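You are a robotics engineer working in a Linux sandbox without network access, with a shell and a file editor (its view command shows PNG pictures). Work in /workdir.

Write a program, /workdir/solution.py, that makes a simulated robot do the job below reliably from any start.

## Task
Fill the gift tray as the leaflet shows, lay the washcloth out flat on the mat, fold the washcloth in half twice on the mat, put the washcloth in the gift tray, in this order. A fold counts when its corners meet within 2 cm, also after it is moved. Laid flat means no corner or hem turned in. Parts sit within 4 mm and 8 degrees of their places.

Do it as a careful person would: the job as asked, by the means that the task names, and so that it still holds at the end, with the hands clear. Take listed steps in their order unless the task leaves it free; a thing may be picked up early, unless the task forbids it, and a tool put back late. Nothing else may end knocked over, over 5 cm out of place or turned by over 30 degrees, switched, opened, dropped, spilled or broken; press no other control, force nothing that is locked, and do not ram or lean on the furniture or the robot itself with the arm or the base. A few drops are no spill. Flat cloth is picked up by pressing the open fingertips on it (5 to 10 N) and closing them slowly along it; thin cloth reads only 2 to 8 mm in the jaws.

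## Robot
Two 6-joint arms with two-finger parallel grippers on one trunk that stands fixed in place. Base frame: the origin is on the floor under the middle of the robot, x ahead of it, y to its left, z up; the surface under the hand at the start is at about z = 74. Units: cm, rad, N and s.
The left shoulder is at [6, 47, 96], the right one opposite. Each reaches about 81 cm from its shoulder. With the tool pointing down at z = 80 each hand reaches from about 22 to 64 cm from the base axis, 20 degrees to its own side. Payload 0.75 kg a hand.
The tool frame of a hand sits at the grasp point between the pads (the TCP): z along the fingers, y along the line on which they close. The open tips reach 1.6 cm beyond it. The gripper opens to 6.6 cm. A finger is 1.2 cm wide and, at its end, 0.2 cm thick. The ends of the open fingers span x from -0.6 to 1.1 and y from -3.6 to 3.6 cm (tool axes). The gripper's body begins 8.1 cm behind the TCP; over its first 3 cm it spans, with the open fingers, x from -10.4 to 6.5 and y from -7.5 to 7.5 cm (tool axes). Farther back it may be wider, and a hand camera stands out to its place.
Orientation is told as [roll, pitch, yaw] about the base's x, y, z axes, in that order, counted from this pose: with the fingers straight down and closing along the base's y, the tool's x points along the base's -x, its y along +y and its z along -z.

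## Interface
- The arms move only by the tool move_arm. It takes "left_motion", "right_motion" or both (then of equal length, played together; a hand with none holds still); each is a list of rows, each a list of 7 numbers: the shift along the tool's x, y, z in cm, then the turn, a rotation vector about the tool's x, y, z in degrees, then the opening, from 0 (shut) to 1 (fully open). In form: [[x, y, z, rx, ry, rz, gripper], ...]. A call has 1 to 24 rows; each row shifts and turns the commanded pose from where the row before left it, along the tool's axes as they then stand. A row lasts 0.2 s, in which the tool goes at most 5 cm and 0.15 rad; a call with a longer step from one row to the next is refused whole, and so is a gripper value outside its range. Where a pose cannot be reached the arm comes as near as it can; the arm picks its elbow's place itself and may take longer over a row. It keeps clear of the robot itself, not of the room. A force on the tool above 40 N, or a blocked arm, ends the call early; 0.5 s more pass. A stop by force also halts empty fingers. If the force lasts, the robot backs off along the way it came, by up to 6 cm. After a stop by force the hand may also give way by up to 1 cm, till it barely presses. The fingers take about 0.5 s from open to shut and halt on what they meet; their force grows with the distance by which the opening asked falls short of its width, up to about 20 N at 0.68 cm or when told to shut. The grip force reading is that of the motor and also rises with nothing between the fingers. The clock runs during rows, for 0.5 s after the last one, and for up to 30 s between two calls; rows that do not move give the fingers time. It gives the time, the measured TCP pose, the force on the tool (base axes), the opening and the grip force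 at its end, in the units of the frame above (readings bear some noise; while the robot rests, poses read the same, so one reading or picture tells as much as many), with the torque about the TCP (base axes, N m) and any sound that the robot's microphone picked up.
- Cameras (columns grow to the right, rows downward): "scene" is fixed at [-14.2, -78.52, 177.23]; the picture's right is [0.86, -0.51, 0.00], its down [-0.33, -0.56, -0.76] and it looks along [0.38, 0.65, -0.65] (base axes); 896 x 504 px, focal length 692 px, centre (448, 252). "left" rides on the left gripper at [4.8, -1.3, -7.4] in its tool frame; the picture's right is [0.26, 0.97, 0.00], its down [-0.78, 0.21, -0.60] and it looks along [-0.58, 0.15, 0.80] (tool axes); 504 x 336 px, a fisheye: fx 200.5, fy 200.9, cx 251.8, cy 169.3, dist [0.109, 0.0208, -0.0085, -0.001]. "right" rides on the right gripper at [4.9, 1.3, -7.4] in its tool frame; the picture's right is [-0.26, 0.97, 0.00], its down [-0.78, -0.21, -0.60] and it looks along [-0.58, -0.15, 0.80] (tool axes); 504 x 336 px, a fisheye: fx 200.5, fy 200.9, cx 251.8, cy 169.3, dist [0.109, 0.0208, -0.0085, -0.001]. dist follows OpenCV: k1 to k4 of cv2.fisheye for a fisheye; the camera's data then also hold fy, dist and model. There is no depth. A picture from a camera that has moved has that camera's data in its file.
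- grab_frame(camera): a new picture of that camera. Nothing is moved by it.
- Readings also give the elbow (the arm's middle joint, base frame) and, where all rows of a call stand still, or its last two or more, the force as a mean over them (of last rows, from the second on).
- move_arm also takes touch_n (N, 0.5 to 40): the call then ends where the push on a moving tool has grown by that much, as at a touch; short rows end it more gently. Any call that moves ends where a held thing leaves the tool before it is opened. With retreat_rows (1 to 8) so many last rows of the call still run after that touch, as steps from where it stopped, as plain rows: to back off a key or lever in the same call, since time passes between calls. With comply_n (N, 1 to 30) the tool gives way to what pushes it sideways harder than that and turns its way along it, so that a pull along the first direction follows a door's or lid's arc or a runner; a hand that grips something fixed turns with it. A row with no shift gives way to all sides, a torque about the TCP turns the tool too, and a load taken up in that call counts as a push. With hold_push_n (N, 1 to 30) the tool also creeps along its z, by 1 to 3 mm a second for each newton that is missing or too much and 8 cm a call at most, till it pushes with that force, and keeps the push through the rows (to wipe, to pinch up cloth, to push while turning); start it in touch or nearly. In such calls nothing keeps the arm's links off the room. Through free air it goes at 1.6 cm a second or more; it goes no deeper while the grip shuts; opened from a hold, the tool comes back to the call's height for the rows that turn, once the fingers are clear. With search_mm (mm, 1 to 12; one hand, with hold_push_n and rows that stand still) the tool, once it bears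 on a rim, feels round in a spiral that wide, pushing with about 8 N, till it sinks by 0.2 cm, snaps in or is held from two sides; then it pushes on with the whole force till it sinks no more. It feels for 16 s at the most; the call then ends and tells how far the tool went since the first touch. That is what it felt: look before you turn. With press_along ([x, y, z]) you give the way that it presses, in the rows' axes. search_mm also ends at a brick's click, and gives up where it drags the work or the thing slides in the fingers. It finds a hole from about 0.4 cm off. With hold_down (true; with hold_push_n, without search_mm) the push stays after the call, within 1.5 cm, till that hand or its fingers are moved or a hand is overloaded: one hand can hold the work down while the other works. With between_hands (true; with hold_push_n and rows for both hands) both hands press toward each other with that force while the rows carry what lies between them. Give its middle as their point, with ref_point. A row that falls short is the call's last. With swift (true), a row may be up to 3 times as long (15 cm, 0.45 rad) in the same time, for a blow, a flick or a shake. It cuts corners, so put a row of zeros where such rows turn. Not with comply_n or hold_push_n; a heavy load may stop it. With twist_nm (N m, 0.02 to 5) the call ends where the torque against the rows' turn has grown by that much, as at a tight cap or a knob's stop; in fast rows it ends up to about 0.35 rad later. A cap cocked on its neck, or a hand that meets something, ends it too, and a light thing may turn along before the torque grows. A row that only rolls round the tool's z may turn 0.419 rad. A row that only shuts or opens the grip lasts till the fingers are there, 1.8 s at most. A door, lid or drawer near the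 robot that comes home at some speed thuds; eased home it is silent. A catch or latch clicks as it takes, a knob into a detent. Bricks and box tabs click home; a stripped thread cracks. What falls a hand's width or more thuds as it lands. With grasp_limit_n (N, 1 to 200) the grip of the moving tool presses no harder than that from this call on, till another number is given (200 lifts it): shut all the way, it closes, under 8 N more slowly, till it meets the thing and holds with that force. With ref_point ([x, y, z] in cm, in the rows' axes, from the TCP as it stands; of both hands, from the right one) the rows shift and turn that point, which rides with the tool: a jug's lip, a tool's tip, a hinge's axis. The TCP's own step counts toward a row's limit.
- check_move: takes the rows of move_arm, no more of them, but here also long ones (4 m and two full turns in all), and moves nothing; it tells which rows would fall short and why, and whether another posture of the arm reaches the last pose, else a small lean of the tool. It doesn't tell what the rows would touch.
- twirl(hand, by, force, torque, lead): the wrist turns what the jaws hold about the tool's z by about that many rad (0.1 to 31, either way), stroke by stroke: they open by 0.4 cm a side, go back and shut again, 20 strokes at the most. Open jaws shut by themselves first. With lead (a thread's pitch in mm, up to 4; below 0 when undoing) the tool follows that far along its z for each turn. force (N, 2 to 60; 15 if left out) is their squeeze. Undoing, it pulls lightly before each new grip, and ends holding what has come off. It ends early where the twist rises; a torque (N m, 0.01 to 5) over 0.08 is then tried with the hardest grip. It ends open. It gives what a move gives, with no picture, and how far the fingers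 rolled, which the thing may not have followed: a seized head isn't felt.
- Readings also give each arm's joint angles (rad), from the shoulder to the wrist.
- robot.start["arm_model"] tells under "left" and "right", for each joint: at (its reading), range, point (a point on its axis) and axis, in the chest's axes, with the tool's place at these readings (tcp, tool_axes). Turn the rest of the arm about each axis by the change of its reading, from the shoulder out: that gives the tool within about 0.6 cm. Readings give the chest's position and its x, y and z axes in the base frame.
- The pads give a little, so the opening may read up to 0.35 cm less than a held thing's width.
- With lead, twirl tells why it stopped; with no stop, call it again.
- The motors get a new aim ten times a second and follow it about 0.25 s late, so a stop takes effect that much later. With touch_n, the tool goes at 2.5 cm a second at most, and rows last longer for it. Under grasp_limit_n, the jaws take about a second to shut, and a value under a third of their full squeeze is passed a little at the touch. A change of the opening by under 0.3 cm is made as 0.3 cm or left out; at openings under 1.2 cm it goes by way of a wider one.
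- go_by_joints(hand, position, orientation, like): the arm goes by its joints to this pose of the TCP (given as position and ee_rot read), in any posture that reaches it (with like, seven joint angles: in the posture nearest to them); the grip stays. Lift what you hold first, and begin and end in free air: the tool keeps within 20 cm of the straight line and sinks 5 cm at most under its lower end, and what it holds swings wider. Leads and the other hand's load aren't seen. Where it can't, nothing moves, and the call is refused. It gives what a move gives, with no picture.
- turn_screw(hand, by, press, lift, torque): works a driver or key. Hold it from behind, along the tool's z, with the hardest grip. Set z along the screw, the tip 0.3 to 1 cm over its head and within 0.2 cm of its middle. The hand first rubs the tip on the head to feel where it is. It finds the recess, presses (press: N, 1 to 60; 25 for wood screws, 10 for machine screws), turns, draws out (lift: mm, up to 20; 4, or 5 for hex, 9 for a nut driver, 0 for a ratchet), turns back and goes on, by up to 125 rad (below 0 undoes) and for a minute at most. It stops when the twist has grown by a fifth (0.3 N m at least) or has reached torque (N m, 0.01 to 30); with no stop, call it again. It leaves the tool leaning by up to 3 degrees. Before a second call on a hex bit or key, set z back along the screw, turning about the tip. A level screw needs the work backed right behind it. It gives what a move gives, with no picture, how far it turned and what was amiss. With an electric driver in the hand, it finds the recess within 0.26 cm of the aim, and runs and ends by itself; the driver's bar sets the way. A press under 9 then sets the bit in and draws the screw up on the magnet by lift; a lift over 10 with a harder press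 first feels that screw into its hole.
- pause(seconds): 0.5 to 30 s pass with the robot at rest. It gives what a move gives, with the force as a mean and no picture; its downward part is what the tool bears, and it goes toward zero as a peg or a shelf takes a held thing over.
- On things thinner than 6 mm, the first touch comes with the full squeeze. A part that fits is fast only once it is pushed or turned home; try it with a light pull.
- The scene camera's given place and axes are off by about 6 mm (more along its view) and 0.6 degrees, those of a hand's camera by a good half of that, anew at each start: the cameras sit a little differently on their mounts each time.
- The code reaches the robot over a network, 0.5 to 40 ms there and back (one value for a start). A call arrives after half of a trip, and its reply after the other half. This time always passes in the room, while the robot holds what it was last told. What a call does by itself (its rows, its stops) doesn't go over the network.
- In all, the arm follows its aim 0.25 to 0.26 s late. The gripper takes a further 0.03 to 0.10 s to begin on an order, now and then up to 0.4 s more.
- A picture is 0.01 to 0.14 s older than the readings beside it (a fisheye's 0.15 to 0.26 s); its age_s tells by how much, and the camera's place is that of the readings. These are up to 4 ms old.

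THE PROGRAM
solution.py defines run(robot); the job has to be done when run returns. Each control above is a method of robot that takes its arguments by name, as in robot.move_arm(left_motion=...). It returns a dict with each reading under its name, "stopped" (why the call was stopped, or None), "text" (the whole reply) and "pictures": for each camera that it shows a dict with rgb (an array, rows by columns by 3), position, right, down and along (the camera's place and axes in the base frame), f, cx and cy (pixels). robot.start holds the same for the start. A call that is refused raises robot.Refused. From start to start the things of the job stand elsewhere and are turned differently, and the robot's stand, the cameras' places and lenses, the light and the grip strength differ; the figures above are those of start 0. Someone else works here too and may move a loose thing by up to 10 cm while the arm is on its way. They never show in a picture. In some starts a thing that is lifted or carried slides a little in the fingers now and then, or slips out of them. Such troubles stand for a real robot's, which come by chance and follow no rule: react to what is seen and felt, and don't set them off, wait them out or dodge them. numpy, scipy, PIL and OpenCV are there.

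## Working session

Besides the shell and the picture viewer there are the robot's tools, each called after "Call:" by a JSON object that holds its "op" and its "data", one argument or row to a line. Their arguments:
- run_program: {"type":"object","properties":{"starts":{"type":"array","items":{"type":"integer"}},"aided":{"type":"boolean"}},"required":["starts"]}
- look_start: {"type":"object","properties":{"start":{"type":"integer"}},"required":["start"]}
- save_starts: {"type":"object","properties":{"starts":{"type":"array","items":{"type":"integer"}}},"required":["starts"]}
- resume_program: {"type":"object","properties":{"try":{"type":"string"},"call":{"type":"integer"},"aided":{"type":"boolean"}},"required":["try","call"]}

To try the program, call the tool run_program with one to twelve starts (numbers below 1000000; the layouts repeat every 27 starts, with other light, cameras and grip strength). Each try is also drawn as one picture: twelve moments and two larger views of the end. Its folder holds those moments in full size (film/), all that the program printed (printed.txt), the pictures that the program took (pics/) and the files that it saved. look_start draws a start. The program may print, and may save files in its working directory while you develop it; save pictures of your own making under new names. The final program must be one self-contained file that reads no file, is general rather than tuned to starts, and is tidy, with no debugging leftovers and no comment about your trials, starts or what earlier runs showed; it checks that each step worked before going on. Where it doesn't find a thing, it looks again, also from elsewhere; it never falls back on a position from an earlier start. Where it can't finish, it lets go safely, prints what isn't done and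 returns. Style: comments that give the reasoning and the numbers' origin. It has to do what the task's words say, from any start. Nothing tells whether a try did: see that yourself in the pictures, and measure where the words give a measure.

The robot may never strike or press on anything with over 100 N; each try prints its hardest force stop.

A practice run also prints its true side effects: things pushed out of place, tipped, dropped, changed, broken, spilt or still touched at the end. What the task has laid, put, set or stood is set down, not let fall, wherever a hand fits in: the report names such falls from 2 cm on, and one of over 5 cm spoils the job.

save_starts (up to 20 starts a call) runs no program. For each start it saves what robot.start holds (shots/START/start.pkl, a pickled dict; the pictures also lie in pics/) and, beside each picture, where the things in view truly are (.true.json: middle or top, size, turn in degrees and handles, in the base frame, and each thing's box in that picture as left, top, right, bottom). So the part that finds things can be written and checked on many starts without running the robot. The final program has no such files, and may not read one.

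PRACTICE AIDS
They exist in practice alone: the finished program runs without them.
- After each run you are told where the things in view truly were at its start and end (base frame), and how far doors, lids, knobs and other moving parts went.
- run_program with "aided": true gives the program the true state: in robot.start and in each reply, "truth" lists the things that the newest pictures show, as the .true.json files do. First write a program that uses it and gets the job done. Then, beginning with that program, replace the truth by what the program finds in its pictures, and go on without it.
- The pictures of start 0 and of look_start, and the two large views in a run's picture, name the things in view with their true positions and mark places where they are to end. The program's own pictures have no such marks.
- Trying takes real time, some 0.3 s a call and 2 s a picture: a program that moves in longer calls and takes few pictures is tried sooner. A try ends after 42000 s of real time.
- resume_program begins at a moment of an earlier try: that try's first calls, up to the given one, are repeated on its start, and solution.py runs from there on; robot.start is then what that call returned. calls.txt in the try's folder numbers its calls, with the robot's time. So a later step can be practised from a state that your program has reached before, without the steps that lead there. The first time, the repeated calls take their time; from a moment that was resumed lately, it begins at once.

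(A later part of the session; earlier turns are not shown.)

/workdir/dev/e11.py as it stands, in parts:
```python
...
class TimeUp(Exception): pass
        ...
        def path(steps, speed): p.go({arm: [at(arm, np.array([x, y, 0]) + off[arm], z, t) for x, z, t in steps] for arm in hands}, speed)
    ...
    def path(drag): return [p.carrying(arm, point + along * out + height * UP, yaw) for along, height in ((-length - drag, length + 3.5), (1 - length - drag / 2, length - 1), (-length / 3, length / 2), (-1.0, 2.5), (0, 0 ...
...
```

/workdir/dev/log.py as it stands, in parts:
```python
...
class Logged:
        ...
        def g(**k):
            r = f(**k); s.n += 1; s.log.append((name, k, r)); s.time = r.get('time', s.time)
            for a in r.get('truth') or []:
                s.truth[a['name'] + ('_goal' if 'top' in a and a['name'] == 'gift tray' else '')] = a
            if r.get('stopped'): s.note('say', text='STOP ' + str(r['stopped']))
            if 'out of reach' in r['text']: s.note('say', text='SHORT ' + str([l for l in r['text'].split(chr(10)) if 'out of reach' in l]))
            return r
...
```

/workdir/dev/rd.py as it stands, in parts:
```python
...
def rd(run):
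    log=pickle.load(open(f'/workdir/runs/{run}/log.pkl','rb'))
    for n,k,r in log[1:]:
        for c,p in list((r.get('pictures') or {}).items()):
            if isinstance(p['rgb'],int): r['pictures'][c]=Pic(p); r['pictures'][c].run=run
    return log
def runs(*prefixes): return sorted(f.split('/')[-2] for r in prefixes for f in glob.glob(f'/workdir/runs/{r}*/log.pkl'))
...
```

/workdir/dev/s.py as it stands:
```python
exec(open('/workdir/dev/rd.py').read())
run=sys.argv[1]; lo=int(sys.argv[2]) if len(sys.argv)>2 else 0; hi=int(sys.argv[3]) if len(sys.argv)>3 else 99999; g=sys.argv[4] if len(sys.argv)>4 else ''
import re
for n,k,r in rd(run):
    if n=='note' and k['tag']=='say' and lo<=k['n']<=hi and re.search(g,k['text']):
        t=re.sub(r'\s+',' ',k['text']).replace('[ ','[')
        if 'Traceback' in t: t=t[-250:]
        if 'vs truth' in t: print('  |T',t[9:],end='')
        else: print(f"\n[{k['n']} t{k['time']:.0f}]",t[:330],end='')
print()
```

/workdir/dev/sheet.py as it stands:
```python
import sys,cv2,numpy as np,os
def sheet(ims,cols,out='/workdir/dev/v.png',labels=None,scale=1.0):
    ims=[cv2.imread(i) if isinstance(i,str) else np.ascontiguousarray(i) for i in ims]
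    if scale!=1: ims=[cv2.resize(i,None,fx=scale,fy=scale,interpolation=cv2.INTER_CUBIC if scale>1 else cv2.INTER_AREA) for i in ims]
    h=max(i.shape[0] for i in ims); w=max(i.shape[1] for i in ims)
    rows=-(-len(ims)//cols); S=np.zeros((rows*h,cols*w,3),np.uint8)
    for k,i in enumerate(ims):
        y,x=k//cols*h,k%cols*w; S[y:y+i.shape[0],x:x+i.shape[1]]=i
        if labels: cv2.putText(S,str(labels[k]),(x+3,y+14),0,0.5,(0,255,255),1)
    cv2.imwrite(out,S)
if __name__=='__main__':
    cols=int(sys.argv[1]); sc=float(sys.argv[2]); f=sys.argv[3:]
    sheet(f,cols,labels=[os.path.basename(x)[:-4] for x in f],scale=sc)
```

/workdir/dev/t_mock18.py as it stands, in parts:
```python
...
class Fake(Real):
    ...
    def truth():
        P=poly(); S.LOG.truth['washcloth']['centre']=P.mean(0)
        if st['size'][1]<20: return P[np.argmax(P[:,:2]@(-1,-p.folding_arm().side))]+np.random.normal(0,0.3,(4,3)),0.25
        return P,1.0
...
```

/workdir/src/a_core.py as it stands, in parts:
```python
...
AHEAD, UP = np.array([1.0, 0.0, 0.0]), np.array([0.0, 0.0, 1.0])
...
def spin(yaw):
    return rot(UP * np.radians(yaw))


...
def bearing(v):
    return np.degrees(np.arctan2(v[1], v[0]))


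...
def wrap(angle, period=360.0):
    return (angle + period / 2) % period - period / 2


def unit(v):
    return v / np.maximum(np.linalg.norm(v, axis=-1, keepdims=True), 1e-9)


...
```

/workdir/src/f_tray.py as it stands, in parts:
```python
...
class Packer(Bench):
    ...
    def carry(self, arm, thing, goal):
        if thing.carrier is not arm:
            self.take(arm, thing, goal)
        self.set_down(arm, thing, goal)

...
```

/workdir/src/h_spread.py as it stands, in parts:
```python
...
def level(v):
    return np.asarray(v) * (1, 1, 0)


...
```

Call:
{"op": "run_program", "data": {
  "starts": [409,412,414,420,422,423,425,431,417],
  "aided": true
}}

```text
start 409: the program ran to its end; ended at 1186 s after 796 calls; force stops 0; side effects: none; picture: runs/029_start409/film.png
truly, at the start (base frame, cm): gift tray middle [55.7, -30.6, 75.2], turned -150.0 degrees; wooden insert middle [32.7, 44.0, 75.5], turned -84.0 degrees; lavender candle middle [48.0, -26.4, 77.0], turned -150.0 degrees; bath salts bottle middle [59.8, -28.8, 78.1], turned -150.0 degrees; lip balm middle [52.0, -33.3, 77.7], turned -150.0 degrees; honey soap middle [55.4, -22.1, 76.9], turned -142.0 degrees; gift card middle [44.1, 38.4, 78.3], turned -57.0 degrees; washcloth middle [56.5, 37.8, 76.0], its own corners [[54.3, 39.6, 74.3], [48.2, 29.5, 76.9], [63.8, 32.6, 74.3], [67.7, 41.5, 74.3]], 30% lying open; mat top [49.4, 9.0, 74.2], turned -90.0 degrees; gift tray top [54.0, -27.8, 74.5], turned -150.0 degrees; card rest middle [44.1, 38.4, 75.3], turned -57.0 degrees
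truly, at the end (base frame, cm): gift tray middle [42.1, -30.4, 75.2], turned -153.0 degrees; wooden insert middle [46.6, -39.5, 76.0], turned -154.0 degrees; lavender candle middle [53.1, -36.2, 78.4], turned -152.0 degrees; bath salts bottle middle [42.6, -41.5, 79.5], turned -153.0 degrees; lip balm middle [39.2, -43.1, 79.1], turned -158.0 degrees; honey soap middle [47.1, -38.1, 78.3], turned -152.0 degrees; gift card middle [48.4, -40.4, 79.4], turned -153.0 degrees; washcloth middle [39.6, 3.2, 75.4], its own corners [[33.8, -3.2, 74.5], [32.3, -3.8, 76.1], [32.5, -4.2, 74.5], [35.1, -5.2, 74.5]], 28% lying open; mat top [49.4, 9.0, 74.2], turned -90.0 degrees; gift tray top [40.6, -27.5, 74.5], turned -153.0 degrees; card rest middle [44.4, 38.6, 75.3], turned -57.0 degrees
filled 400
done 811
sim 1186.4 real 7781 cpu 85

start 412: the program ran to its end; ended at 1185 s after 812 calls; force stops 0; side effects: none; picture: runs/029_start412/film.png
truly, at the start (base frame, cm): gift tray middle [44.0, -43.5, 75.4], turned -1.0 degrees; wooden insert middle [24.0, 8.3, 75.5], turned -84.0 degrees; lavender candle middle [48.4, -51.1, 77.1], turned -1.0 degrees; bath salts bottle middle [39.6, -43.0, 78.3], turned -1.0 degrees; lip balm middle [48.6, -43.1, 77.9], turned -1.0 degrees; honey soap middle [39.9, -50.9, 77.0], turned 7.0 degrees; gift card middle [35.6, 15.7, 78.3], turned -111.0 degrees; washcloth middle [48.3, 18.1, 76.1], its own corners [[45.8, 19.3, 74.3], [45.1, 6.4, 75.4], [58.5, 16.5, 74.3], [54.4, 26.9, 74.3]], 32% lying open; mat top [39.4, -21.0, 74.2], turned -90.0 degrees; gift tray top [44.0, -46.8, 74.6], turned -1.0 degrees; card rest middle [35.6, 15.7, 75.3], turned -111.0 degrees; leaflet middle [71.9, -18.5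, 87.3], turned -92.0 degrees
truly, at the end (base frame, cm): gift tray middle [44.1, -57.7, 75.2], turned -1.0 degrees; wooden insert middle [44.2, -47.6, 76.0], turned -1.0 degrees; lavender candle middle [37.0, -47.5, 78.4], turned -1.0 degrees; bath salts bottle middle [48.7, -47.6, 79.5], turned 3.0 degrees; lip balm middle [52.4, -47.7, 79.1], turned 1.0 degrees; honey soap middle [43.0, -48.6, 78.3], turned -1.0 degrees; gift card middle [43.2, -45.9, 79.4], turned -1.0 degrees; washcloth middle [44.2, -61.7, 76.1], its own corners [[51.1, -68.8, 75.2], [50.0, -69.4, 75.5], [49.0, -68.1, 74.8], [51.7, -67.4, 76.4]], 25% lying open; mat top [39.4, -21.0, 74.2], turned -90.0 degrees; gift tray top [44.0, -61.0, 74.5], turned -1.0 degrees; card rest middle [35.9, 15.6, 75.3], turned -112.0 degrees
filled 481
done 1170
sim 1185.4 real 7098 cpu 103

start 414: the program ran to its end; ended at 1358 s after 925 calls; force stops 0; side effects: none; picture: runs/029_start414/film.png
truly, at the start (base frame, cm): gift tray middle [44.5, -37.8, 75.3], turned 150.0 degrees; wooden insert middle [27.3, 10.1, 75.7], turned 105.0 degrees; lavender candle middle [44.3, -29.1, 77.2], turned 150.0 degrees; bath salts bottle middle [48.2, -40.5, 78.2], turned 150.0 degrees; lip balm middle [40.4, -36.0, 77.9], turned 150.0 degrees; honey soap middle [51.7, -33.3, 77.1], turned 158.0 degrees; gift card middle [38.1, 29.2, 78.3], turned -110.0 degrees; washcloth middle [55.4, 18.0, 76.1], its own corners [[53.1, 20.1, 74.3], [47.9, 8.7, 74.7], [64.6, 12.8, 74.3], [64.3, 24.3, 74.3]], 33% lying open; mat top [39.4, -11.0, 74.2], turned -90.0 degrees; gift tray top [46.2, -34.9, 74.7], turned 150.0 degrees; card rest middle [38.1, 29.2, 75.3], turned -110.0 degrees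; leaflet middle [74.3, -22.3, 87.3], turned -87.0 degrees
truly, at the end (base frame, cm): gift tray middle [39.3, -56.1, 75.2], turned 152.0 degrees; wooden insert middle [34.7, -65.1, 76.0], turned 152.0 degrees; lavender candle middle [41.1, -68.4, 78.4], turned 152.0 degrees; bath salts bottle middle [30.6, -62.8, 79.5], turned 149.0 degrees; lip balm middle [27.4, -61.1, 79.1], turned 153.0 degrees; honey soap middle [36.0, -64.7, 78.3], turned 152.0 degrees; gift card middle [35.0, -67.1, 79.4], turned 152.0 degrees; washcloth middle [34.8, -1.4, 75.5], its own corners [[29.8, 5.8, 76.7], [30.4, 7.3, 76.4], [28.3, 7.0, 74.5], [27.7, 5.5, 74.5]], 28% lying open; mat top [39.4, -11.0, 74.2], turned -90.0 degrees; gift tray top [40.9, -53.1, 74.5], turned 152.0 degrees; card rest middle [38.1, 29.4, 75.3], turned -111.0 degrees
filled 369
done 656
sim 1358.2 real 8513 cpu 93

start 420: the program ran to its end; ended at 1191 s after 815 calls; force stops 0; side effects: none; picture: runs/029_start420/film.png
truly, at the start (base frame, cm): gift tray middle [43.8, -26.4, 75.3], turned -67.0 degrees; wooden insert middle [24.6, 35.1, 75.5], turned -90.0 degrees; lavender candle middle [38.6, -33.5, 77.1], turned -67.0 degrees; bath salts bottle middle [42.5, -22.1, 78.3], turned -67.0 degrees; lip balm middle [46.0, -30.4, 77.8], turned -67.0 degrees; honey soap middle [35.3, -25.6, 77.0], turned -59.0 degrees; gift card middle [36.5, 37.4, 78.3], turned -85.0 degrees; washcloth middle [54.7, 29.5, 76.5], its own corners [[53.8, 30.9, 74.2], [45.3, 21.9, 74.9], [62.8, 29.2, 75.4], [64.8, 32.8, 74.3]], 27% lying open; mat top [39.4, -1.0, 74.2], turned -90.0 degrees; gift tray top [40.7, -27.7, 74.6], turned -67.0 degrees; card rest middle [36.5, 37.4,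 75.3], turned -85.0 degrees
truly, at the end (base frame, cm): gift tray middle [40.5, -40.4, 75.2], turned -68.0 degrees; wooden insert middle [49.9, -36.7, 76.0], turned -68.0 degrees; lavender candle middle [47.3, -30.1, 78.4], turned -67.0 degrees; bath salts bottle middle [51.6, -41.0, 79.5], turned -66.0 degrees; lip balm middle [53.1, -44.4, 79.1], turned -63.0 degrees; honey soap middle [48.6, -36.1, 78.3], turned -69.0 degrees; gift card middle [51.1, -35.2, 79.4], turned -68.0 degrees; washcloth middle [35.2, 4.5, 75.8], its own corners [[27.4, 10.0, 76.5], [27.8, 11.1, 74.9], [27.4, 10.3, 74.5], [27.6, 8.0, 74.5]], 24% lying open; mat top [39.4, -1.0, 74.2], turned -90.0 degrees; gift tray top [37.4, -41.6, 74.5], turned -68.0 degrees; card rest middle [36.4, 37.6, 75.3], turned -84.0 degrees
filled 367
done 755
sim 1191.2 real 8126 cpu 77

start 422: the program ran to its end; ended at 1284 s after 868 calls; force stops 0; side effects: none; picture: runs/029_start422/film.png
truly, at the start (base frame, cm): gift tray middle [45.4, -29.7, 75.3], turned -50.0 degrees; wooden insert middle [24.7, 34.8, 75.5], turned -98.0 degrees; lavender candle middle [42.5, -37.9, 77.1], turned -50.0 degrees; bath salts bottle middle [42.9, -25.9, 78.3], turned -50.0 degrees; lip balm middle [48.7, -32.8, 77.8], turned -50.0 degrees; honey soap middle [37.1, -31.4, 77.0], turned -42.0 degrees; gift card middle [34.3, 34.8, 78.3], turned -81.0 degrees; washcloth middle [53.7, 27.7, 76.2], its own corners [[52.2, 29.7, 74.3], [46.4, 18.6, 74.6], [57.3, 17.9, 78.8], [63.0, 34.5, 74.3]], 33% lying open; mat top [39.4, -1.0, 74.2], turned -90.0 degrees; gift tray top [42.9, -31.8, 74.6], turned -50.0 degrees; card rest middle [34.3, 34.8, 75.3], turned -81.0 degrees
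truly, at the end (base frame, cm): gift tray middle [43.4, -42.3, 75.2], turned -44.0 degrees; wooden insert middle [50.5, -35.0, 76.0], turned -44.0 degrees; lavender candle middle [45.3, -30.0, 78.4], turned -39.0 degrees; bath salts bottle middle [53.8, -38.1, 79.5], turned -44.0 degrees; lip balm middle [56.3, -40.8, 79.1], turned -44.0 degrees; honey soap middle [49.1, -34.9, 78.3], turned -45.0 degrees; gift card middle [50.9, -33.1, 79.4], turned -45.0 degrees; washcloth middle [40.4, -44.3, 76.3], its own corners [[41.9, -53.6, 76.4], [43.9, -52.1, 74.8], [43.2, -52.9, 75.1], [41.5, -54.2, 74.8]], 24% lying open; mat top [39.4, -1.0, 74.2], turned -90.0 degrees; gift tray top [41.1, -44.7, 74.5], turned -44.0 degrees; card rest middle [34.2, 34.9, 75.3], turned -81.0 degrees
filled 442
done 1270
sim 1284.0 real 7590 cpu 111

start 423: the program ran to its end; ended at 1249 s after 880 calls; force stops 0; side effects: none; picture: runs/029_start423/film.png
truly, at the start (base frame, cm): gift tray middle [37.3, -45.2, 75.2], turned 134.0 degrees; wooden insert middle [24.6, 34.1, 75.5], turned -81.0 degrees; lavender candle middle [39.7, -36.8, 77.0], turned 134.0 degrees; bath salts bottle middle [40.1, -48.8, 78.1], turned 134.0 degrees; lip balm middle [33.9, -42.3, 77.7], turned 134.0 degrees; honey soap middle [45.5, -43.0, 76.9], turned 142.0 degrees; gift card middle [37.5, 42.1, 78.3], turned -62.0 degrees; washcloth middle [55.7, 30.3, 75.9], its own corners [[52.8, 31.4, 74.3], [55.2, 16.0, 74.5], [65.9, 31.0, 74.3], [60.0, 40.5, 74.3]], 34% lying open; mat top [39.4, -1.0, 74.2], turned -90.0 degrees; gift tray top [39.7, -42.9, 74.5], turned 134.0 degrees; leaflet middle [73.5, -14.0, 87.3], turned -86.0 degrees; card rest middle [37.5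, 42.1, 75.3], turned -62.0 degrees
truly, at the end (base frame, cm): gift tray middle [44.6, -57.5, 75.2], turned 133.0 degrees; wooden insert middle [37.1, -64.5, 76.0], turned 132.0 degrees; lavender candle middle [42.0, -69.8, 78.4], turned 133.0 degrees; bath salts bottle middle [34.1, -61.1, 79.5], turned 109.0 degrees; lip balm middle [46.8, -45.5, 75.3], turned 161.0 degrees; honey soap middle [38.6, -64.6, 78.3], turned 132.0 degrees; gift card middle [36.7, -66.5, 79.4], turned 132.0 degrees; washcloth middle [42.7, 0.2, 74.8], its own corners [[27.9, 14.9, 74.5], [28.0, -13.7, 74.5], [57.4, -14.3, 75.4], [56.9, 14.2, 76.0]], 99% lying open; mat top [39.4, -1.0, 74.2], turned -90.0 degrees; gift tray top [47.0, -55.3, 74.5], turned 133.0 degrees
RIGID the lip balm could not be handled
sim 1249.5 real 6468 cpu 154

start 425: the program ran to its end; ended at 1237 s after 834 calls; force stops 0; side effects: none; picture: runs/029_start425/film.png
truly, at the start (base frame, cm): gift tray middle [45.6, -44.9, 75.2], turned 112.0 degrees; wooden insert middle [23.4, 30.1, 75.5], turned -97.0 degrees; lavender candle middle [50.8, -37.8, 77.0], turned 112.0 degrees; bath salts bottle middle [46.9, -49.2, 78.1], turned 112.0 degrees; lip balm middle [43.4, -40.9, 77.7], turned 112.0 degrees; honey soap middle [54.1, -45.7, 76.9], turned 120.0 degrees; gift card middle [32.7, 26.9, 78.3], turned -100.0 degrees; washcloth middle [45.0, 31.6, 76.0], its own corners [[42.4, 34.0, 74.3], [36.8, 22.5, 75.6], [53.0, 28.0, 74.4], [54.6, 36.7, 74.3]], 31% lying open; mat top [39.4, -1.0, 74.2], turned -90.0 degrees; gift tray top [48.7, -43.6, 74.5], turned 112.0 degrees; card rest middle [32.7, 26.9, 75.3], turned -100.0 degrees
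truly, at the end (base frame, cm): gift tray middle [45.5, -46.7, 75.2], turned 127.0 degrees; wooden insert middle [37.4, -52.8, 76.0], turned 127.0 degrees; lavender candle middle [41.7, -58.6, 78.4], turned 129.0 degrees; bath salts bottle middle [34.7, -49.1, 79.5], turned 123.0 degrees; lip balm middle [56.4, -21.6, 75.0], turned -170.0 degrees; honey soap middle [38.8, -53.0, 78.3], turned 125.0 degrees; gift card middle [36.8, -54.7, 79.4], turned 127.0 degrees; washcloth middle [41.9, 0.4, 74.7], its own corners [[55.5, -15.2, 75.0], [57.6, 14.1, 74.5], [28.0, 15.5, 75.2], [26.2, -12.7, 74.8]], 99% lying open; mat top [39.4, -1.0, 74.2], turned -90.0 degrees; gift tray top [48.1, -44.7, 74.5], turned 127.0 degrees
RIGID the lip balm could not be handled
sim 1236.8 real 6305 cpu 147

start 431: the program ran to its end; ended at 1357 s after 914 calls; force stops 0; side effects: none; picture: runs/029_start431/film.png
truly, at the start (base frame, cm): gift tray middle [44.0, -46.5, 75.2], turned 120.0 degrees; wooden insert middle [26.9, 27.2, 75.5], turned -89.0 degrees; lavender candle middle [48.1, -38.8, 77.0], turned 120.0 degrees; bath salts bottle middle [45.8, -50.6, 78.1], turned 120.0 degrees; lip balm middle [41.2, -42.9, 77.7], turned 120.0 degrees; honey soap middle [52.4, -46.2, 76.9], turned 128.0 degrees; gift card middle [45.1, 34.6, 78.3], turned -105.0 degrees; washcloth middle [52.1, 27.3, 76.1], its own corners [[49.6, 28.8, 74.3], [47.1, 16.4, 75.5], [61.2, 22.1, 74.3], [59.4, 34.9, 74.3]], 32% lying open; mat top [44.4, -6.0, 74.2], turned -90.0 degrees; gift tray top [46.8, -44.8, 74.5], turned 120.0 degrees; card rest middle [45.1, 34.6, 75.3], turned -105.0 degrees; leaflet middle [79.5, 0.4, 87.3], turned -94.0 degrees
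truly, at the end (base frame, cm): gift tray middle [45.4, -50.9, 75.2], turned 116.0 degrees; wooden insert middle [36.3, -55.2, 76.0], turned 116.0 degrees; lavender candle middle [39.5, -61.8, 78.4], turned 116.0 degrees; bath salts bottle middle [34.2, -51.2, 79.5], turned 117.0 degrees; lip balm middle [32.7, -47.8, 79.1], turned 114.0 degrees; honey soap middle [37.7, -55.8, 78.3], turned 117.0 degrees; gift card middle [35.3, -57.0, 79.4], turned 116.0 degrees; washcloth middle [37.4, 0.1, 75.5], its own corners [[31.5, 7.9, 74.6], [33.1, 8.4, 74.5], [31.2, 7.1, 75.7], [31.8, 9.0, 75.0]], 26% lying open; mat top [44.4, -6.0, 74.2], turned -90.0 degrees; gift tray top [48.4, -49.4, 74.5], turned 116.0 degrees; card rest middle [45.3, 34.7, 75.3], turned -105.0 degrees
filled 359
done 770
sim 1356.9 real 10371 cpu 75

start 417: the program ran to its end; ended at 834 s after 593 calls; force stops 0; side effects: none; picture: runs/029_start417/film.png
truly, at the start (base frame, cm): gift tray middle [55.2, -41.1, 75.3], turned -123.0 degrees; wooden insert middle [33.6, 21.5, 75.5], turned -79.0 degrees; lavender candle middle [46.5, -40.7, 77.1], turned -123.0 degrees; bath salts bottle middle [58.1, -37.6, 78.2], turned -123.0 degrees; lip balm middle [53.2, -45.1, 77.8], turned -123.0 degrees; honey soap middle [51.2, -33.6, 77.1], turned -115.0 degrees; gift card middle [48.5, 23.6, 78.3], turned -118.0 degrees; washcloth middle [57.8, 19.9, 76.1], its own corners [[55.1, 22.7, 74.3], [49.9, 10.4, 75.4], [66.5, 14.9, 74.3], [67.0, 24.9, 74.3]], 33% lying open; mat top [49.4, -11.0, 74.2], turned -90.0 degrees; gift tray top [52.5, -39.3, 74.6], turned -123.0 degrees; card rest middle [48.5, 23.6, 75.3], turned -118.0 degrees
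truly, at the end (base frame, cm): gift tray middle [44.7, -51.1, 75.2], turned -129.0 degrees; wooden insert middle [52.7, -57.6, 76.0], turned -129.0 degrees; lavender candle middle [57.3, -51.9, 78.4], turned -129.0 degrees; bath salts bottle middle [49.8, -61.1, 79.5], turned -127.0 degrees; lip balm middle [47.6, -64.1, 79.1], turned -130.0 degrees; honey soap middle [52.6, -56.0, 78.3], turned -127.0 degrees; gift card middle [54.6, -57.6, 79.4], turned -129.0 degrees; washcloth middle [37.5, 1.3, 75.9], its own corners [[27.3, -1.7, 74.3], [32.5, 5.3, 74.5], [33.2, 6.7, 74.7], [29.1, 7.0, 74.5]], 27% lying open; mat top [49.4, -11.0, 74.2], turned -90.0 degrees; gift tray top [42.2, -49.1, 74.5], turned -129.0 degrees; card rest middle [48.5, 23.5, 75.3], turned -118.0 degrees
filled 392
CLOTH the washcloth was not found
sim 834.1 real 4707 cpu 62
```

```bash
cd /workdir
ls runs/029_start423; python3 dev/s.py 029_start423 0 2000 'LOST|FAILED|balm' | cut -c1-200 | head -70
```

```text
calls.txt
film
film.png
log.pkl
pics
pics_0.pkl
pics_1.pkl
pics_2.pkl
printed.txt
solution.py

[151 t210] LOST the insert is not in its seat
[199 t278] LOST the insert would not go into the tray
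[215 t302] LOST the insert is no longer where it was
[324 t444] LOST the candle is no longer where it was
[393 t538] refit lip balm [0.25 0.02 -0.03 -0.47 0.09 -0.03] 0.28 40
[393 t538] LOST the lip balm is no longer where it was
[400 t545] LOST the fallen lip balm cannot be gripped
[412 t564] LOST the fallen lip balm cannot be gripped
[427 t591] refit lip balm [0.44 -0.99 -0.03 -0.16 0.09 -0.07] 0.24 34
[427 t591] LOST the lip balm is no longer where it was
[433 t598] LOST the fallen lip balm cannot be gripped
[445 t618] LOST the fallen lip balm cannot be gripped
[463 t648] LOST the fallen lip balm cannot be gripped
[478 t677] refit lip balm [-0.2 -1.14 0.02 -6.65 4.19 -0.36] 0.4 55
[478 t677] LOST the lip balm is no longer where it was
[484 t685] st(things[shape], lambda: self.pack(shape)) ~~~~~~~~~~~~^^^^^^^^^^^^^^^^^^^^^^^^^^^^^^^^^^^^^^^^^ File "solution.py", line 1619, in persist raise Trouble(f"the {thing.name} could not be han
[499 t708] LOST the left hand missed the cloth
[533 t757] LOST the cloth's tip is no longer where it was
[547 t778] LOST the cloth's tip is no longer where it was
[811 t1148] LOST Lost('the washcloth is not folded in half')
```

```bash
cd /workdir; cat > dev/t_e18.py <<'E'
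"""Carry factorial: changes of the corner modes in the packet's own frame."""
import sys; sys.path.insert(0,'/workdir/dev')
from rd import *
def f(v): return '('+','.join(f'{x:5.2f}' for x in v)+')'
def gap(C): return cdist(C[:,:2],C[:,:2]).max()
def modes(P): return np.r_[(P[1]-P[0])[:2],(P[2]-P[3])[:2],(P[2]+P[3]-P[0]-P[1])[:2]/2]
rows=[]
for run in runs(*[a for a in sys.argv[1:] if a[0]!='-']):
    log=rd(run); S={}; nth=0
    for n,k,r in log:
        if n!='note' or k['tag']!='state': continue
        nm=k['name']; S[nm]=k
        if nm=='released': nth=0
        if nm in('cdone','cundone'):
            b=S['before']; det=np.sign(np.cross(b['d'],-b['h'])[2]); o=np.array(b['order'])[[1,2,3,0]]; k0=S['cbefore']
            def frame(k):
                d=unit(level(k['C'].mean(0)-k['centre'])); return np.c_[spin(-45*det)@d,spin(45*det)@d,UP]
            m0=modes(k0['C'][o]@frame(k0)); m1=modes(k['C'][o]@frame(k)); d=m1-m0
            turn=wrap(bearing(frame(k)[:,0])-bearing(frame(k0)[:,0]))*det
            w=S['cshut']['w']; w2=S['chang']['w'] if nm=='cdone' else 0
            rows.append((run[-3:],k['variant'],nth,w,w2,gap(k0['C']),gap(k['C']),m0,d,nm))
            print(run[-3:],nth,f"{k['variant']:4} w{w:.2f} {w2:.2f} l{S['cshut']['lean']} t{turn:4.0f} {gap(k0['C']):.2f}->{gap(k['C']):.2f} |",*[f(v) for v in m0.reshape(3,2)],'d',*[f(v) for v in d.reshape(3,2)],'UNDONE'*(nm=='cundone')); nth+=1
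pickle.dump(rows,open('/tmp/carry.pkl','wb'))
E
python3 dev/t_e18.py 029
```

```text
409 0 real w1.59 1.22 l27 t  57 2.91->3.40 | ( 0.51, 0.18) ( 1.23, 0.96) (-2.03, 0.47) d (-0.37, 0.37) ( 0.19,-1.38) (-0.24, 0.79) 
409 0 NQ00 w1.44 1.18 l27 t   2 1.73->1.48 | ( 0.38,-0.32) ( 0.67, 1.26) (-1.19, 0.27) d ( 0.19,-0.03) (-0.45, 0.12) ( 0.23,-0.33) 
409 1 DP00 w0.89 0.00 l26 t   4 1.48->1.58 | ( 0.57,-0.35) ( 0.22, 1.39) (-0.96,-0.07) d ( 0.20, 0.12) ( 0.04,-0.42) ( 0.08, 0.57) UNDONE
409 2 FQ11 w1.18 1.07 l27 t -17 1.58->2.16 | ( 0.77,-0.23) ( 0.26, 0.97) (-0.88, 0.50) d ( 0.47,-0.00) ( 0.59, 0.16) (-0.22, 0.16) 
409 3 CP11 w1.18 1.11 l26 t   9 2.16->2.47 | ( 1.24,-0.23) ( 0.85, 1.13) (-1.10, 0.65) d ( 0.04,-0.60) ( 0.06,-0.45) (-0.08, 0.22) 
409 4 NP00 w1.29 1.07 l26 t   8 2.47->1.75 | ( 1.28,-0.83) ( 0.91, 0.68) (-1.18, 0.87) d ( 0.18,-0.12) (-0.75, 0.31) ( 1.17,-0.92) 
409 5 DQ00 w1.00 0.96 l28 t -10 1.75->2.56 | ( 1.47,-0.95) ( 0.16, 0.99) (-0.01,-0.05) d ( 0.56,-0.62) (-0.26,-1.09) ( 0.34, 1.00) 
409 6 FP11 w1.07 1.00 l27 t  -7 2.56->2.60 | ( 2.02,-1.57) (-0.10,-0.10) ( 0.34, 0.96) d ( 0.25, 0.48) ( 0.28, 0.23) (-0.62, 0.67) 
409 7 CQ10 w0.89 0.00 l28 t   3 2.60->3.13 | ( 2.28,-1.09) ( 0.18, 0.13) (-0.28, 1.63) d (-0.18,-0.04) ( 0.23,-0.29) (-0.09, 0.40) UNDONE
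412 0 DQ01 w1.03 0.91 l26 t  -6 1.62->2.06 | ( 0.73,-0.56) ( 0.66, 0.83) (-0.83, 0.66) d ( 0.26,-0.60) (-0.18,-0.66) ( 0.31, 0.48) 
412 1 FP01 w1.61 1.20 l25 t   9 2.06->2.62 | ( 0.99,-1.17) ( 0.48, 0.17) (-0.53, 1.13) d ( 0.40,-0.24) ( 0.32,-0.38) (-0.17,-0.03) 
412 2 real w1.42 1.23 l26 t 177 2.62->2.79 | ( 1.39,-1.41) ( 0.80,-0.21) (-0.69, 1.10) d (-0.13, 2.46) ( 0.62,-0.34) (-0.03, 0.77) 
414 0 real w1.25 1.03 l27 t -28 3.89->3.30 | ( 0.17, 1.40) ( 1.12, 3.72) ( 0.22,-0.75) d (-0.46, 0.73) ( 0.29,-0.74) (-0.50, 0.53) 
414 0 FP00 w1.22 0.95 l26 t -10 1.80->1.92 | ( 0.49,-0.41) ( 1.03, 1.48) ( 0.04,-0.65) d (-0.18, 1.67) ( 0.03,-0.50) (-0.09, 1.35) 
414 1 CQ01 w1.25 1.10 l27 t  18 1.92->5.40 | ( 0.31, 1.26) ( 1.06, 0.98) (-0.06, 0.70) d ( 4.43,-2.69) (-0.14,-0.91) ( 2.55,-0.92) 
414 0 NP10 w1.41 1.14 l26 t -11 1.80->1.99 | ( 0.60, 0.06) ( 1.13, 0.72) ( 0.44,-1.36) d ( 0.44,-0.37) ( 0.26,-0.50) (-0.86, 0.19) 
414 1 DQ10 w1.06 0.99 l22 t  -1 1.99->2.61 | ( 1.04,-0.31) ( 1.40, 0.22) (-0.42,-1.18) d ( 0.07,-0.17) (-0.10,-0.00) ( 1.24,-0.35) 
414 2 FQ00 w1.25 1.06 l26 t  10 2.61->3.24 | ( 1.10,-0.48) ( 1.30, 0.22) ( 0.81,-1.52) d ( 0.47, 0.11) ( 0.28,-0.58) (-0.20,-0.51) 
417 0 NQ01 w1.29 1.17 l27 t  11 1.46->0.92 | ( 0.32,-0.49) ( 0.99, 0.43) (-0.76, 0.33) d ( 0.24, 0.20) (-0.51,-0.00) ( 0.42, 0.08) 
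417 1 DP00 w1.02 0.96 l26 t -10 0.92->1.72 | ( 0.56,-0.29) ( 0.48, 0.43) (-0.34, 0.41) d ( 0.25, 0.01) ( 0.63,-0.71) (-0.13, 0.28) 
417 2 FQ10 w1.26 1.17 l27 t  -8 1.72->1.79 | ( 0.81,-0.28) ( 1.11,-0.28) (-0.46, 0.69) d ( 0.18,-0.17) ( 0.14, 0.07) (-0.13,-0.48) 
417 3 CP11 w1.35 1.14 l26 t   5 1.79->1.77 | ( 0.98,-0.45) ( 1.25,-0.21) (-0.59, 0.21) d ( 0.27,-0.16) (-0.04, 0.20) ( 0.08,-0.15) 
420 0 CP00 w1.44 1.26 l26 t   2 1.71->2.13 | ( 0.42,-0.69) ( 1.49, 0.25) (-0.66, 0.33) d ( 0.38,-0.81) ( 0.01,-0.44) ( 0.21, 0.22) 
420 1 NQ01 w1.15 1.04 l23 t   5 2.13->2.38 | ( 0.81,-1.50) ( 1.50,-0.19) (-0.45, 0.55) d ( 0.17, 2.42) (-0.10, 0.18) (-0.05, 1.25) 
420 2 DP11 w1.07 1.00 l29 t -16 2.38->3.62 | ( 0.98, 0.92) ( 1.40,-0.01) (-0.51, 1.80) d ( 1.70,-0.07) (-0.13, 0.28) ( 1.32,-0.05) 
420 3 real w1.63 1.48 l30 t -57 3.62->2.25 | ( 2.68, 0.86) ( 1.27, 0.26) ( 0.81, 1.75) d (-1.55,-1.52) ( 0.44,-0.29) (-1.05,-0.58) 
420 0 FQ11 w1.26 1.18 l27 t   2 1.79->2.22 | ( 0.61,-0.59) ( 1.30, 0.21) ( 0.66,-0.59) d ( 0.18,-0.02) ( 0.30,-0.44) (-0.07,-0.32) 
420 1 CQ00 w1.41 1.22 l27 t  -5 2.22->2.12 | ( 0.79,-0.61) ( 1.60,-0.23) ( 0.58,-0.91) d (-0.16, 0.16) ( 0.25,-0.34) (-0.22, 0.03) 
420 2 NP01 w1.15 1.11 l28 t  19 2.12->2.51 | ( 0.63,-0.46) ( 1.84,-0.57) ( 0.36,-0.88) d ( 0.48,-0.04) (-0.85, 0.42) ( 0.96, 0.38) 
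420 3 DQ10 w1.04 0.93 l29 t -27 2.51->2.50 | ( 1.11,-0.50) ( 0.99,-0.15) ( 1.32,-0.50) d ( 0.29, 1.11) ( 0.10,-0.63) (-0.10, 1.02) 
420 4 FP10 w1.41 1.22 l27 t  -2 2.50->2.41 | ( 1.40, 0.61) ( 1.09,-0.78) ( 1.22, 0.52) d ( 0.05,-0.25) ( 0.15,-0.04) (-0.19, 0.10) 
420 5 CP00 w1.52 1.29 l26 t  16 2.41->2.16 | ( 1.45, 0.37) ( 1.24,-0.82) ( 1.03, 0.62) d (-0.17,-0.80) (-0.06, 0.09) (-0.18,-0.59) 
420 6 NQ00 w1.33 1.18 l25 t   9 2.16->3.11 | ( 1.29,-0.43) ( 1.18,-0.73) ( 0.85, 0.03) d ( 1.01, 0.23) (-0.17, 0.14) ( 0.51,-0.37) 
422 0 NQ11 w1.26 1.15 l33 t   1 1.75->2.13 | ( 0.38, 0.15) ( 1.50, 0.89) ( 0.32,-0.97) d ( 0.09, 0.11) (-0.07, 0.68) ( 0.04, 0.00) 
422 1 DP11 w0.71 0.00 l33 t   0 2.13->2.90 | ( 0.47, 0.25) ( 1.44, 1.57) ( 0.36,-0.97) d ( 0.12,-0.19) ( 0.05,-0.40) (-1.08,-0.72) UNDONE
422 2 real w1.22 1.13 l35 t 142 2.90->1.82 | ( 0.60, 0.07) ( 1.48, 1.17) (-0.72,-1.69) d ( 0.89,-0.01) (-0.27, 0.02) ( 0.99, 0.84) 
422 0 real w1.22 1.09 l31 t 154 2.15->3.19 | ( 0.55,-0.55) ( 1.30, 0.02) ( 1.06,-0.56) d ( 0.49, 0.36) (-0.58,-0.05) ( 1.10,-0.31) 
425 0 real w1.27 1.08 l27 t -43 13.65->13.45 | ( 1.18, 1.06) ( 2.50,12.21) (-6.48,-4.19) d (-1.54,-1.02) ( 2.32,-0.98) (-0.37, 0.20) 
431 0 CP10 w1.22 1.15 l26 t  -3 2.33->1.80 | ( 0.90, 0.09) ( 0.13, 2.00) ( 0.58,-1.16) d (-0.46, 1.34) ( 0.30,-0.38) (-0.17, 0.88) 
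431 1 NQ10 w1.15 0.91 l27 t -11 1.80->2.35 | ( 0.44, 1.42) ( 0.43, 1.62) ( 0.41,-0.28) d (-0.69, 0.88) ( 0.36, 0.22) (-0.74, 0.56) 
431 2 DP00 w1.08 0.98 l23 t   5 2.35->2.06 | (-0.25, 2.31) ( 0.79, 1.84) (-0.33, 0.28) d ( 1.26,-0.94) (-0.89,-0.44) ( 1.27,-0.14) 
431 3 FQ01 w1.15 1.08 l27 t   5 2.06->3.42 | ( 1.01, 1.36) (-0.11, 1.40) ( 0.94, 0.14) d (-0.72, 1.86) (-0.09, 0.09) (-0.30, 0.85) 
431 4 real w1.30 1.25 l27 t -59 3.42->2.90 | ( 0.29, 3.23) (-0.20, 1.49) ( 0.64, 0.99) d ( 0.07,-0.37) ( 0.09, 0.48) ( 0.66,-0.88) 
431 0 CQ11 w1.15 1.10 l27 t  -4 1.35->2.83 | ( 0.94,-0.96) ( 1.18, 0.45) ( 0.07,-0.40) d ( 0.86,-0.64) ( 0.25,-0.68) ( 0.53,-0.44) 
431 1 NP11 w1.15 1.01 l26 t  -1 2.83->2.70 | ( 1.80,-1.60) ( 1.44,-0.23) ( 0.60,-0.84) d ( 0.04, 0.04) (-0.18, 0.61) (-0.17,-0.42) 
431 2 DQ01 w0.91 0.00 l26 t   1 2.70->2.12 | ( 1.83,-1.56) ( 1.26, 0.38) ( 0.43,-1.25) d (-0.59, 0.51) (-0.07,-0.22) ( 0.04, 0.41) UNDONE
431 3 FP01 w1.13 1.01 l26 t   7 2.12->2.98 | ( 1.25,-1.05) ( 1.19, 0.16) ( 0.46,-0.85) d ( 0.07,-0.94) ( 0.01,-0.25) ( 0.19,-0.40) 
431 4 CP10 w1.22 1.01 l26 t  -3 2.98->3.55 | ( 1.31,-1.99) ( 1.20,-0.09) ( 0.66,-1.25) d ( 0.62,-0.20) ( 0.02,-0.24) ( 0.22,-0.05) 
431 0 NQ11 w1.15 1.08 l27 t   0 1.32->1.61 | ( 0.18, 0.21) ( 1.28, 0.30) ( 0.32,-0.88) d ( 0.19, 0.21) ( 0.02,-0.31) ( 0.45, 0.58) 
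431 1 DP00 w0.74 0.00 l28 t  -4 1.61->2.78 | ( 0.37, 0.43) ( 1.30,-0.01) ( 0.77,-0.30) d (-2.55,-2.15) ( 0.03,-0.11) (-0.08, 0.75) UNDONE
431 2 FQ01 w1.18 1.15 l28 t   6 2.78->1.68 | (-2.18,-1.72) ( 1.33,-0.12) ( 0.69, 0.45) d ( 1.47, 2.10) ( 0.28,-0.34) (-0.43,-0.89) 
431 3 CQ11 w1.15 1.10 l28 t  -7 1.68->1.92 | (-0.71, 0.38) ( 1.61,-0.45) ( 0.26,-0.44) d (-0.32, 0.48) ( 0.14, 0.20) (-0.00, 0.03) 
431 4 NP11 w1.37 1.15 l27 t   3 1.92->1.75 | (-1.03, 0.86) ( 1.75,-0.25) ( 0.26,-0.42) d ( 0.04, 0.15) (-0.25, 0.29) ( 0.15, 0.35) 
431 5 DQ00 w0.98 0.89 l28 t  -3 1.75->1.90 | (-1.00, 1.01) ( 1.50, 0.04) ( 0.41,-0.06) d (-0.01, 0.35) ( 0.36,-0.37) (-0.08, 0.57) 
431 6 FP01 w1.08 1.01 l26 t  -1 1.90->2.95 | (-1.01, 1.37) ( 1.87,-0.34) ( 0.33, 0.50) d (-0.04, 0.80) ( 0.10, 0.03) (-0.61, 0.62) 
431 7 CP10 w1.03 0.94 l26 t  -2 2.95->2.30 | (-1.05, 2.16) ( 1.97,-0.30) (-0.28, 1.12) d ( 0.26,-0.68) ( 0.01, 0.06) ( 0.03,-0.35) 
```

```bash
cd /workdir; cat > dev/t_g6.py <<'E'
"""Fold errors with vision: what was seen against the truth."""
import sys; sys.path.insert(0,'/workdir/dev')
from rd import *
def f(v): return '('+','.join(f'{x:5.2f}' for x in v)+')'
def gap(C): return cdist(C[:,:2],C[:,:2]).max()
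for run in runs(*[a for a in sys.argv[1:] if a[0]!='-']):
    log=rd(run); S={}
    for n,k,r in log:
        if n!='note' or k['tag']!='state': continue
        nm=k['name']; S[nm]=k
        if nm=='lifted' and 'hem' in S and 'hl' not in S: S['hl']=k
        if nm=='hem': S.pop('hl',None)
        if nm=='hreleased':
            o=k['order']; C=k['C'][o]; way=unit(level(C[1]-C[0])); out=np.cross(way,UP); out*=-np.sign(out[0]); A=np.c_[way,out,UP]
            h=S['hlook']; e=[(h['seen'][i]-h['C'][o][i])@A for i in(0,1)]; h0=S['hem']; e0=[(h0['seen'][i]-h0['C'][o][j])@A for i,j in((0,3),(1,2))]
            print(run[-3:],f"t{k['time']:.0f} F1 hem err",f(e0[0][:2]),f(e0[1][:2]),'w',S['hl']['ws'],'look err',f(e[0][:2]),f(e[1][:2]),'x',C[:2,0].round(1),'a',f(((C[3]-C[0])@A)[:2]),'b',f(((C[2]-C[1])@A)[:2]),'h',f(C[:,2]-74.2))
        if nm=='released':
            b=S['before']; o=b['order']; way,out=b['d'],-b['h']; A=np.c_[way,out,UP]; C=b['C'][o]; a=(C[3]-C[0])@A; bb=(C[2]-C[1])@A
            es=(b['start']-(C[0]+C[3])/2)@A; g=S['goal']; eg=(g['goal']-g['C'][o][1:3].mean(0))@A
            C=k['C'][o]; P=(C-np.r_[(C[1,:2]+C[2,:2])/2,74.2])@A; lower=P[2]-P[1]; upper=P[3]-P[0]; mid=(P[3]+P[0])/2
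            mv=(C[1:3].mean(0)-g['C'][o][1:3].mean(0))@A; tp=((C[0]+C[3])/2-S['down']['tip'])@A; pr=(S['pressed']['tip']-(b['C'][o][0]+b['C'][o][3])/2)@A
            print('       F2 start err',f(es[:2]),'goal err',f(eg[:2]),'pinch',f(pr[:2]),f"w{S['lifted']['w']:.2f} l{S['down']['lean']}",'far moved',f(mv[:2]),'top-tip',f(tp[:2]),'mid',f(mid[:2]),'up',f(upper[:2]),f'{gap(C):.2f}')
E
python3 dev/t_g6.py 029
```

```text
409 t648 F1 hem err (-0.07, 0.18) ( 0.03, 0.28) w [0.26, 0.22] look err (-0.01, 0.18) ( 0.21, 0.22) x [33.6 32.6] a ( 0.84, 1.27) b ( 0.51, 0.18) h ( 0.30, 0.30, 0.90, 1.60)
       F2 start err ( 0.13, 0.13) goal err ( 0.10,-0.03) pinch ( 1.09,-7.05) w0.52 l6 far moved (-0.00, 0.10) top-tip ( 1.56, 7.68) mid (-2.05, 0.39) up ( 1.20, 1.00) 2.91
409 t991 F1 hem err (-0.05, 0.16) ( 0.08, 0.26) w [0.26, 0.22] look err ( 0.10, 0.23) ( 0.28, 0.28) x [34.5 33.1] a ( 1.63, 0.62) b ( 0.39,-0.22) h ( 0.30, 0.30, 1.10, 2.50)
       F2 start err (-0.48,-0.21) goal err ( 0.14,-0.29) pinch ( 0.71,-7.52) w0.55 l5 far moved (-0.05, 0.00) top-tip ( 2.14, 7.54) mid (-1.19, 0.24) up ( 0.64, 1.28) 1.73
412 t963 F1 hem err (-0.11, 0.17) (-0.02, 0.06) w [0.25, 0.25] look err (-0.23, 0.19) (-0.00, 0.29) x [27.4 28.4] a ( 0.67, 0.92) b ( 0.72,-0.58) h ( 0.30, 0.70, 0.70, 1.20)
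       F2 start err ( 0.12,-0.05) goal err ( 0.10,-0.09) pinch ( 0.91,-7.94) w0.90 l1 far moved ( 0.00, 0.00) top-tip ( 2.74, 7.87) mid (-0.84, 0.65) up ( 0.65, 0.84) 1.62
414 t476 F1 hem err (-0.04, 0.17) ( 0.07, 0.17) w [0.27, 0.27] look err (-0.03, 0.43) ( 0.29, 0.02) x [32.8 30.8] a ( 1.42, 3.52) b ( 0.09, 1.40) h ( 0.30, 0.30, 1.20, 1.10)
       F2 start err ( 0.48, 1.17) goal err (-0.05, 0.52) pinch ( 1.64,-6.15) w0.68 l0 far moved ( 0.15,-0.10) top-tip ( 4.03, 6.02) mid ( 0.18,-0.75) up ( 1.28, 3.67) 3.89
414 t1037 F1 hem err (-0.16, 0.21) ( 0.20,-0.01) w [0.27, 0.27] look err (-0.03, 0.43) ( 0.29, 0.06) x [30.6 28.4] a ( 1.22, 1.72) b ( 0.46,-0.53) h ( 0.30, 0.30, 1.20, 1.20)
       F2 start err ( 0.17, 0.37) goal err ( 0.03,-0.24) pinch ( 1.26,-6.90) w0.80 l0 far moved ( 0.05, 0.05) top-tip ( 3.54, 6.89) mid ( 0.04,-0.65) up ( 1.03, 1.48) 1.80
414 t1249 F1 hem err (-0.08, 0.21) ( 0.07, 0.19) w [0.27, 0.27] look err (-0.39, 0.18) ( 0.41, 0.40) x [26.8 28.4] a ( 1.03, 1.26) b ( 0.71,-0.16) h ( 0.30, 0.30, 1.50, 0.90)
       F2 start err ( 0.03, 0.09) goal err ( 0.08,-0.45) pinch ( 1.25,-6.94) w0.65 l0 far moved (-0.00, 0.05) top-tip ( 4.00, 6.33) mid ( 0.41,-1.37) up ( 1.15, 0.69) 1.80
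417 t608 F1 hem err ( 0.03, 0.08) ( 0.16, 0.14) w [0.24, 0.24] look err (-0.20, 0.18) (-0.22, 0.22) x [31.6 33. ] a ( 0.49, 0.51) b ( 0.21,-0.49) h ( 0.30, 0.30, 1.20, 1.60)
       F2 start err ( 0.17,-0.20) goal err (-0.31,-0.08) pinch ( 1.28,-7.51) w0.66 l1 far moved ( 0.00, 0.00) top-tip ( 3.12, 7.57) mid (-0.76, 0.33) up ( 0.99, 0.43) 1.46
420 t512 F1 hem err (-0.15, 0.20) ( 0.02, 0.13) w [0.26, 0.26] look err (-0.45, 0.08) (-0.04, 0.16) x [26.9 28.1] a ( 0.38, 0.51) b ( 0.52,-0.68) h ( 0.50, 0.30, 1.20, 1.50)
       F2 start err ( 0.01,-0.38) goal err (-0.04,-0.03) pinch ( 1.24,-7.70) w0.59 l10 far moved ( 0.50,-0.02) top-tip ( 3.35, 7.57) mid (-0.67, 0.31) up ( 1.49, 0.29) 1.71
420 t1002 F1 hem err (-0.28, 0.21) ( 0.26, 0.17) w [0.26, 0.26] look err (-0.21, 0.12) ( 0.18, 0.26) x [28.4 28.2] a ( 0.71, 0.49) b ( 0.59,-0.61) h ( 0.30, 0.30, 0.80, 1.90)
       F2 start err ( 0.05,-0.17) goal err ( 0.16,-0.22) pinch ( 1.38,-7.29) w0.70 l10 far moved ( 0.10, 0.05) top-tip ( 3.93, 6.91) mid ( 0.65,-0.60) up ( 1.30, 0.20) 1.79
422 t598 F1 hem err (-0.12, 0.16) ( 0.31, 0.14) w [0.23, 0.27] look err (-0.37, 0.02) ( 0.11, 0.34) x [28.6 30.5] a ( 0.32, 1.13) b ( 0.10, 0.01) h ( 0.40, 0.40, 1.10, 1.30)
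       F2 start err ( 0.22, 0.22) goal err (-0.08,-0.25) pinch ( 1.20,-6.77) w0.57 l16 far moved ( 0.36,-0.07) top-tip ( 4.18, 6.48) mid ( 0.30,-0.98) up ( 1.52, 0.85) 1.75
422 t1060 F1 hem err ( 0.04, 0.28) ( 0.21, 0.15) w [0.23, 0.25] look err (-0.26, 0.04) ( 0.04, 0.28) x [26.9 28.1] a ( 0.36, 0.82) b ( 0.42,-0.48) h ( 0.30, 0.30, 1.50, 1.00)
       F2 start err ( 0.28, 0.16) goal err ( 0.08,-0.07) pinch ( 1.39,-6.63) w0.57 l11 far moved (-0.00, 0.05) top-tip ( 4.66, 5.98) mid ( 1.28,-1.07) up ( 1.16, 0.58) 2.28
423 t1080 F1 hem err (-0.59,-0.10) ( 0.02, 0.24) w [0.27, 0.27] look err (-0.18, 3.00) ( 0.22, 2.14) x [32.5 31. ] a ( 0.89, 3.76) b ( 0.72, 0.46) h ( 0.30, 0.50, 2.00, 1.40)
       F2 start err (-0.08, 1.39) goal err (-0.47, 1.35) pinch ( 1.04,-5.77) w0.61 l11 far moved ( 0.10, 0.00) top-tip (-0.88, 2.84) mid (-5.12,-2.85) up ( 7.11, 9.37) 12.11
425 t999 F1 hem err (-0.29, 0.19) ( 0.06, 0.10) w [0.28, 0.71] look err ( 0.13, 2.42) ( 0.28, 2.47) x [31.6 29.8] a ( 1.25, 3.93) b ( 0.77, 1.05) h ( 0.30, 0.30, 1.80, 2.40)
       F2 start err ( 0.07, 1.13) goal err (-0.36, 1.43) pinch ( 1.29,-6.11) w0.62 l7 far moved ( 0.80,-0.40) top-tip (-1.76, 2.15) mid (-6.94,-3.37) up ( 3.97,11.81) 13.65
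431 t506 F1 hem err (-0.06, 0.25) (-0.14, 0.10) w [0.26, 0.26] look err (-0.05, 0.30) ( 0.50, 0.02) x [31.5 28.7] a ( 2.43, 2.49) b ( 0.89,-0.18) h ( 0.30, 0.30, 1.60, 0.90)
       F2 start err ( 0.16, 0.27) goal err ( 0.14,-0.24) pinch ( 1.22,-6.90) w0.65 l4 far moved ( 0.05, 0.10) top-tip ( 3.88, 6.18) mid ( 0.56,-1.17) up ( 0.17, 1.99) 2.33
431 t885 F1 hem err (-0.13, 0.26) (-0.11, 0.05) w [0.24, 0.24] look err (-0.06, 0.17) ( 0.04, 0.13) x [28.5 28.7] a ( 0.59, 0.51) b ( 0.91,-0.99) h ( 0.60, 0.30, 1.20, 1.80)
       F2 start err ( 0.14,-0.17) goal err (-0.14,-0.00) pinch ( 1.31,-7.27) w0.55 l4 far moved ( 0.15, 0.06) top-tip ( 3.69, 7.08) mid ( 0.06,-0.40) up ( 1.18, 0.44) 1.35
431 t1150 F1 hem err (-0.03, 0.34) (-0.07, 0.07) w [0.24, 0.26] look err (-0.42,-0.02) ( 0.09, 0.45) x [29.  30.6] a ( 0.46, 0.63) b (-0.50,-0.03) h ( 0.50, 0.30, 1.90, 1.80)
       F2 start err ( 0.25,-0.05) goal err ( 0.09,-0.46) pinch ( 1.51,-7.29) w0.62 l8 far moved ( 0.20, 0.01) top-tip ( 3.80, 6.99) mid ( 0.32,-0.88) up ( 1.28, 0.30) 1.32
```

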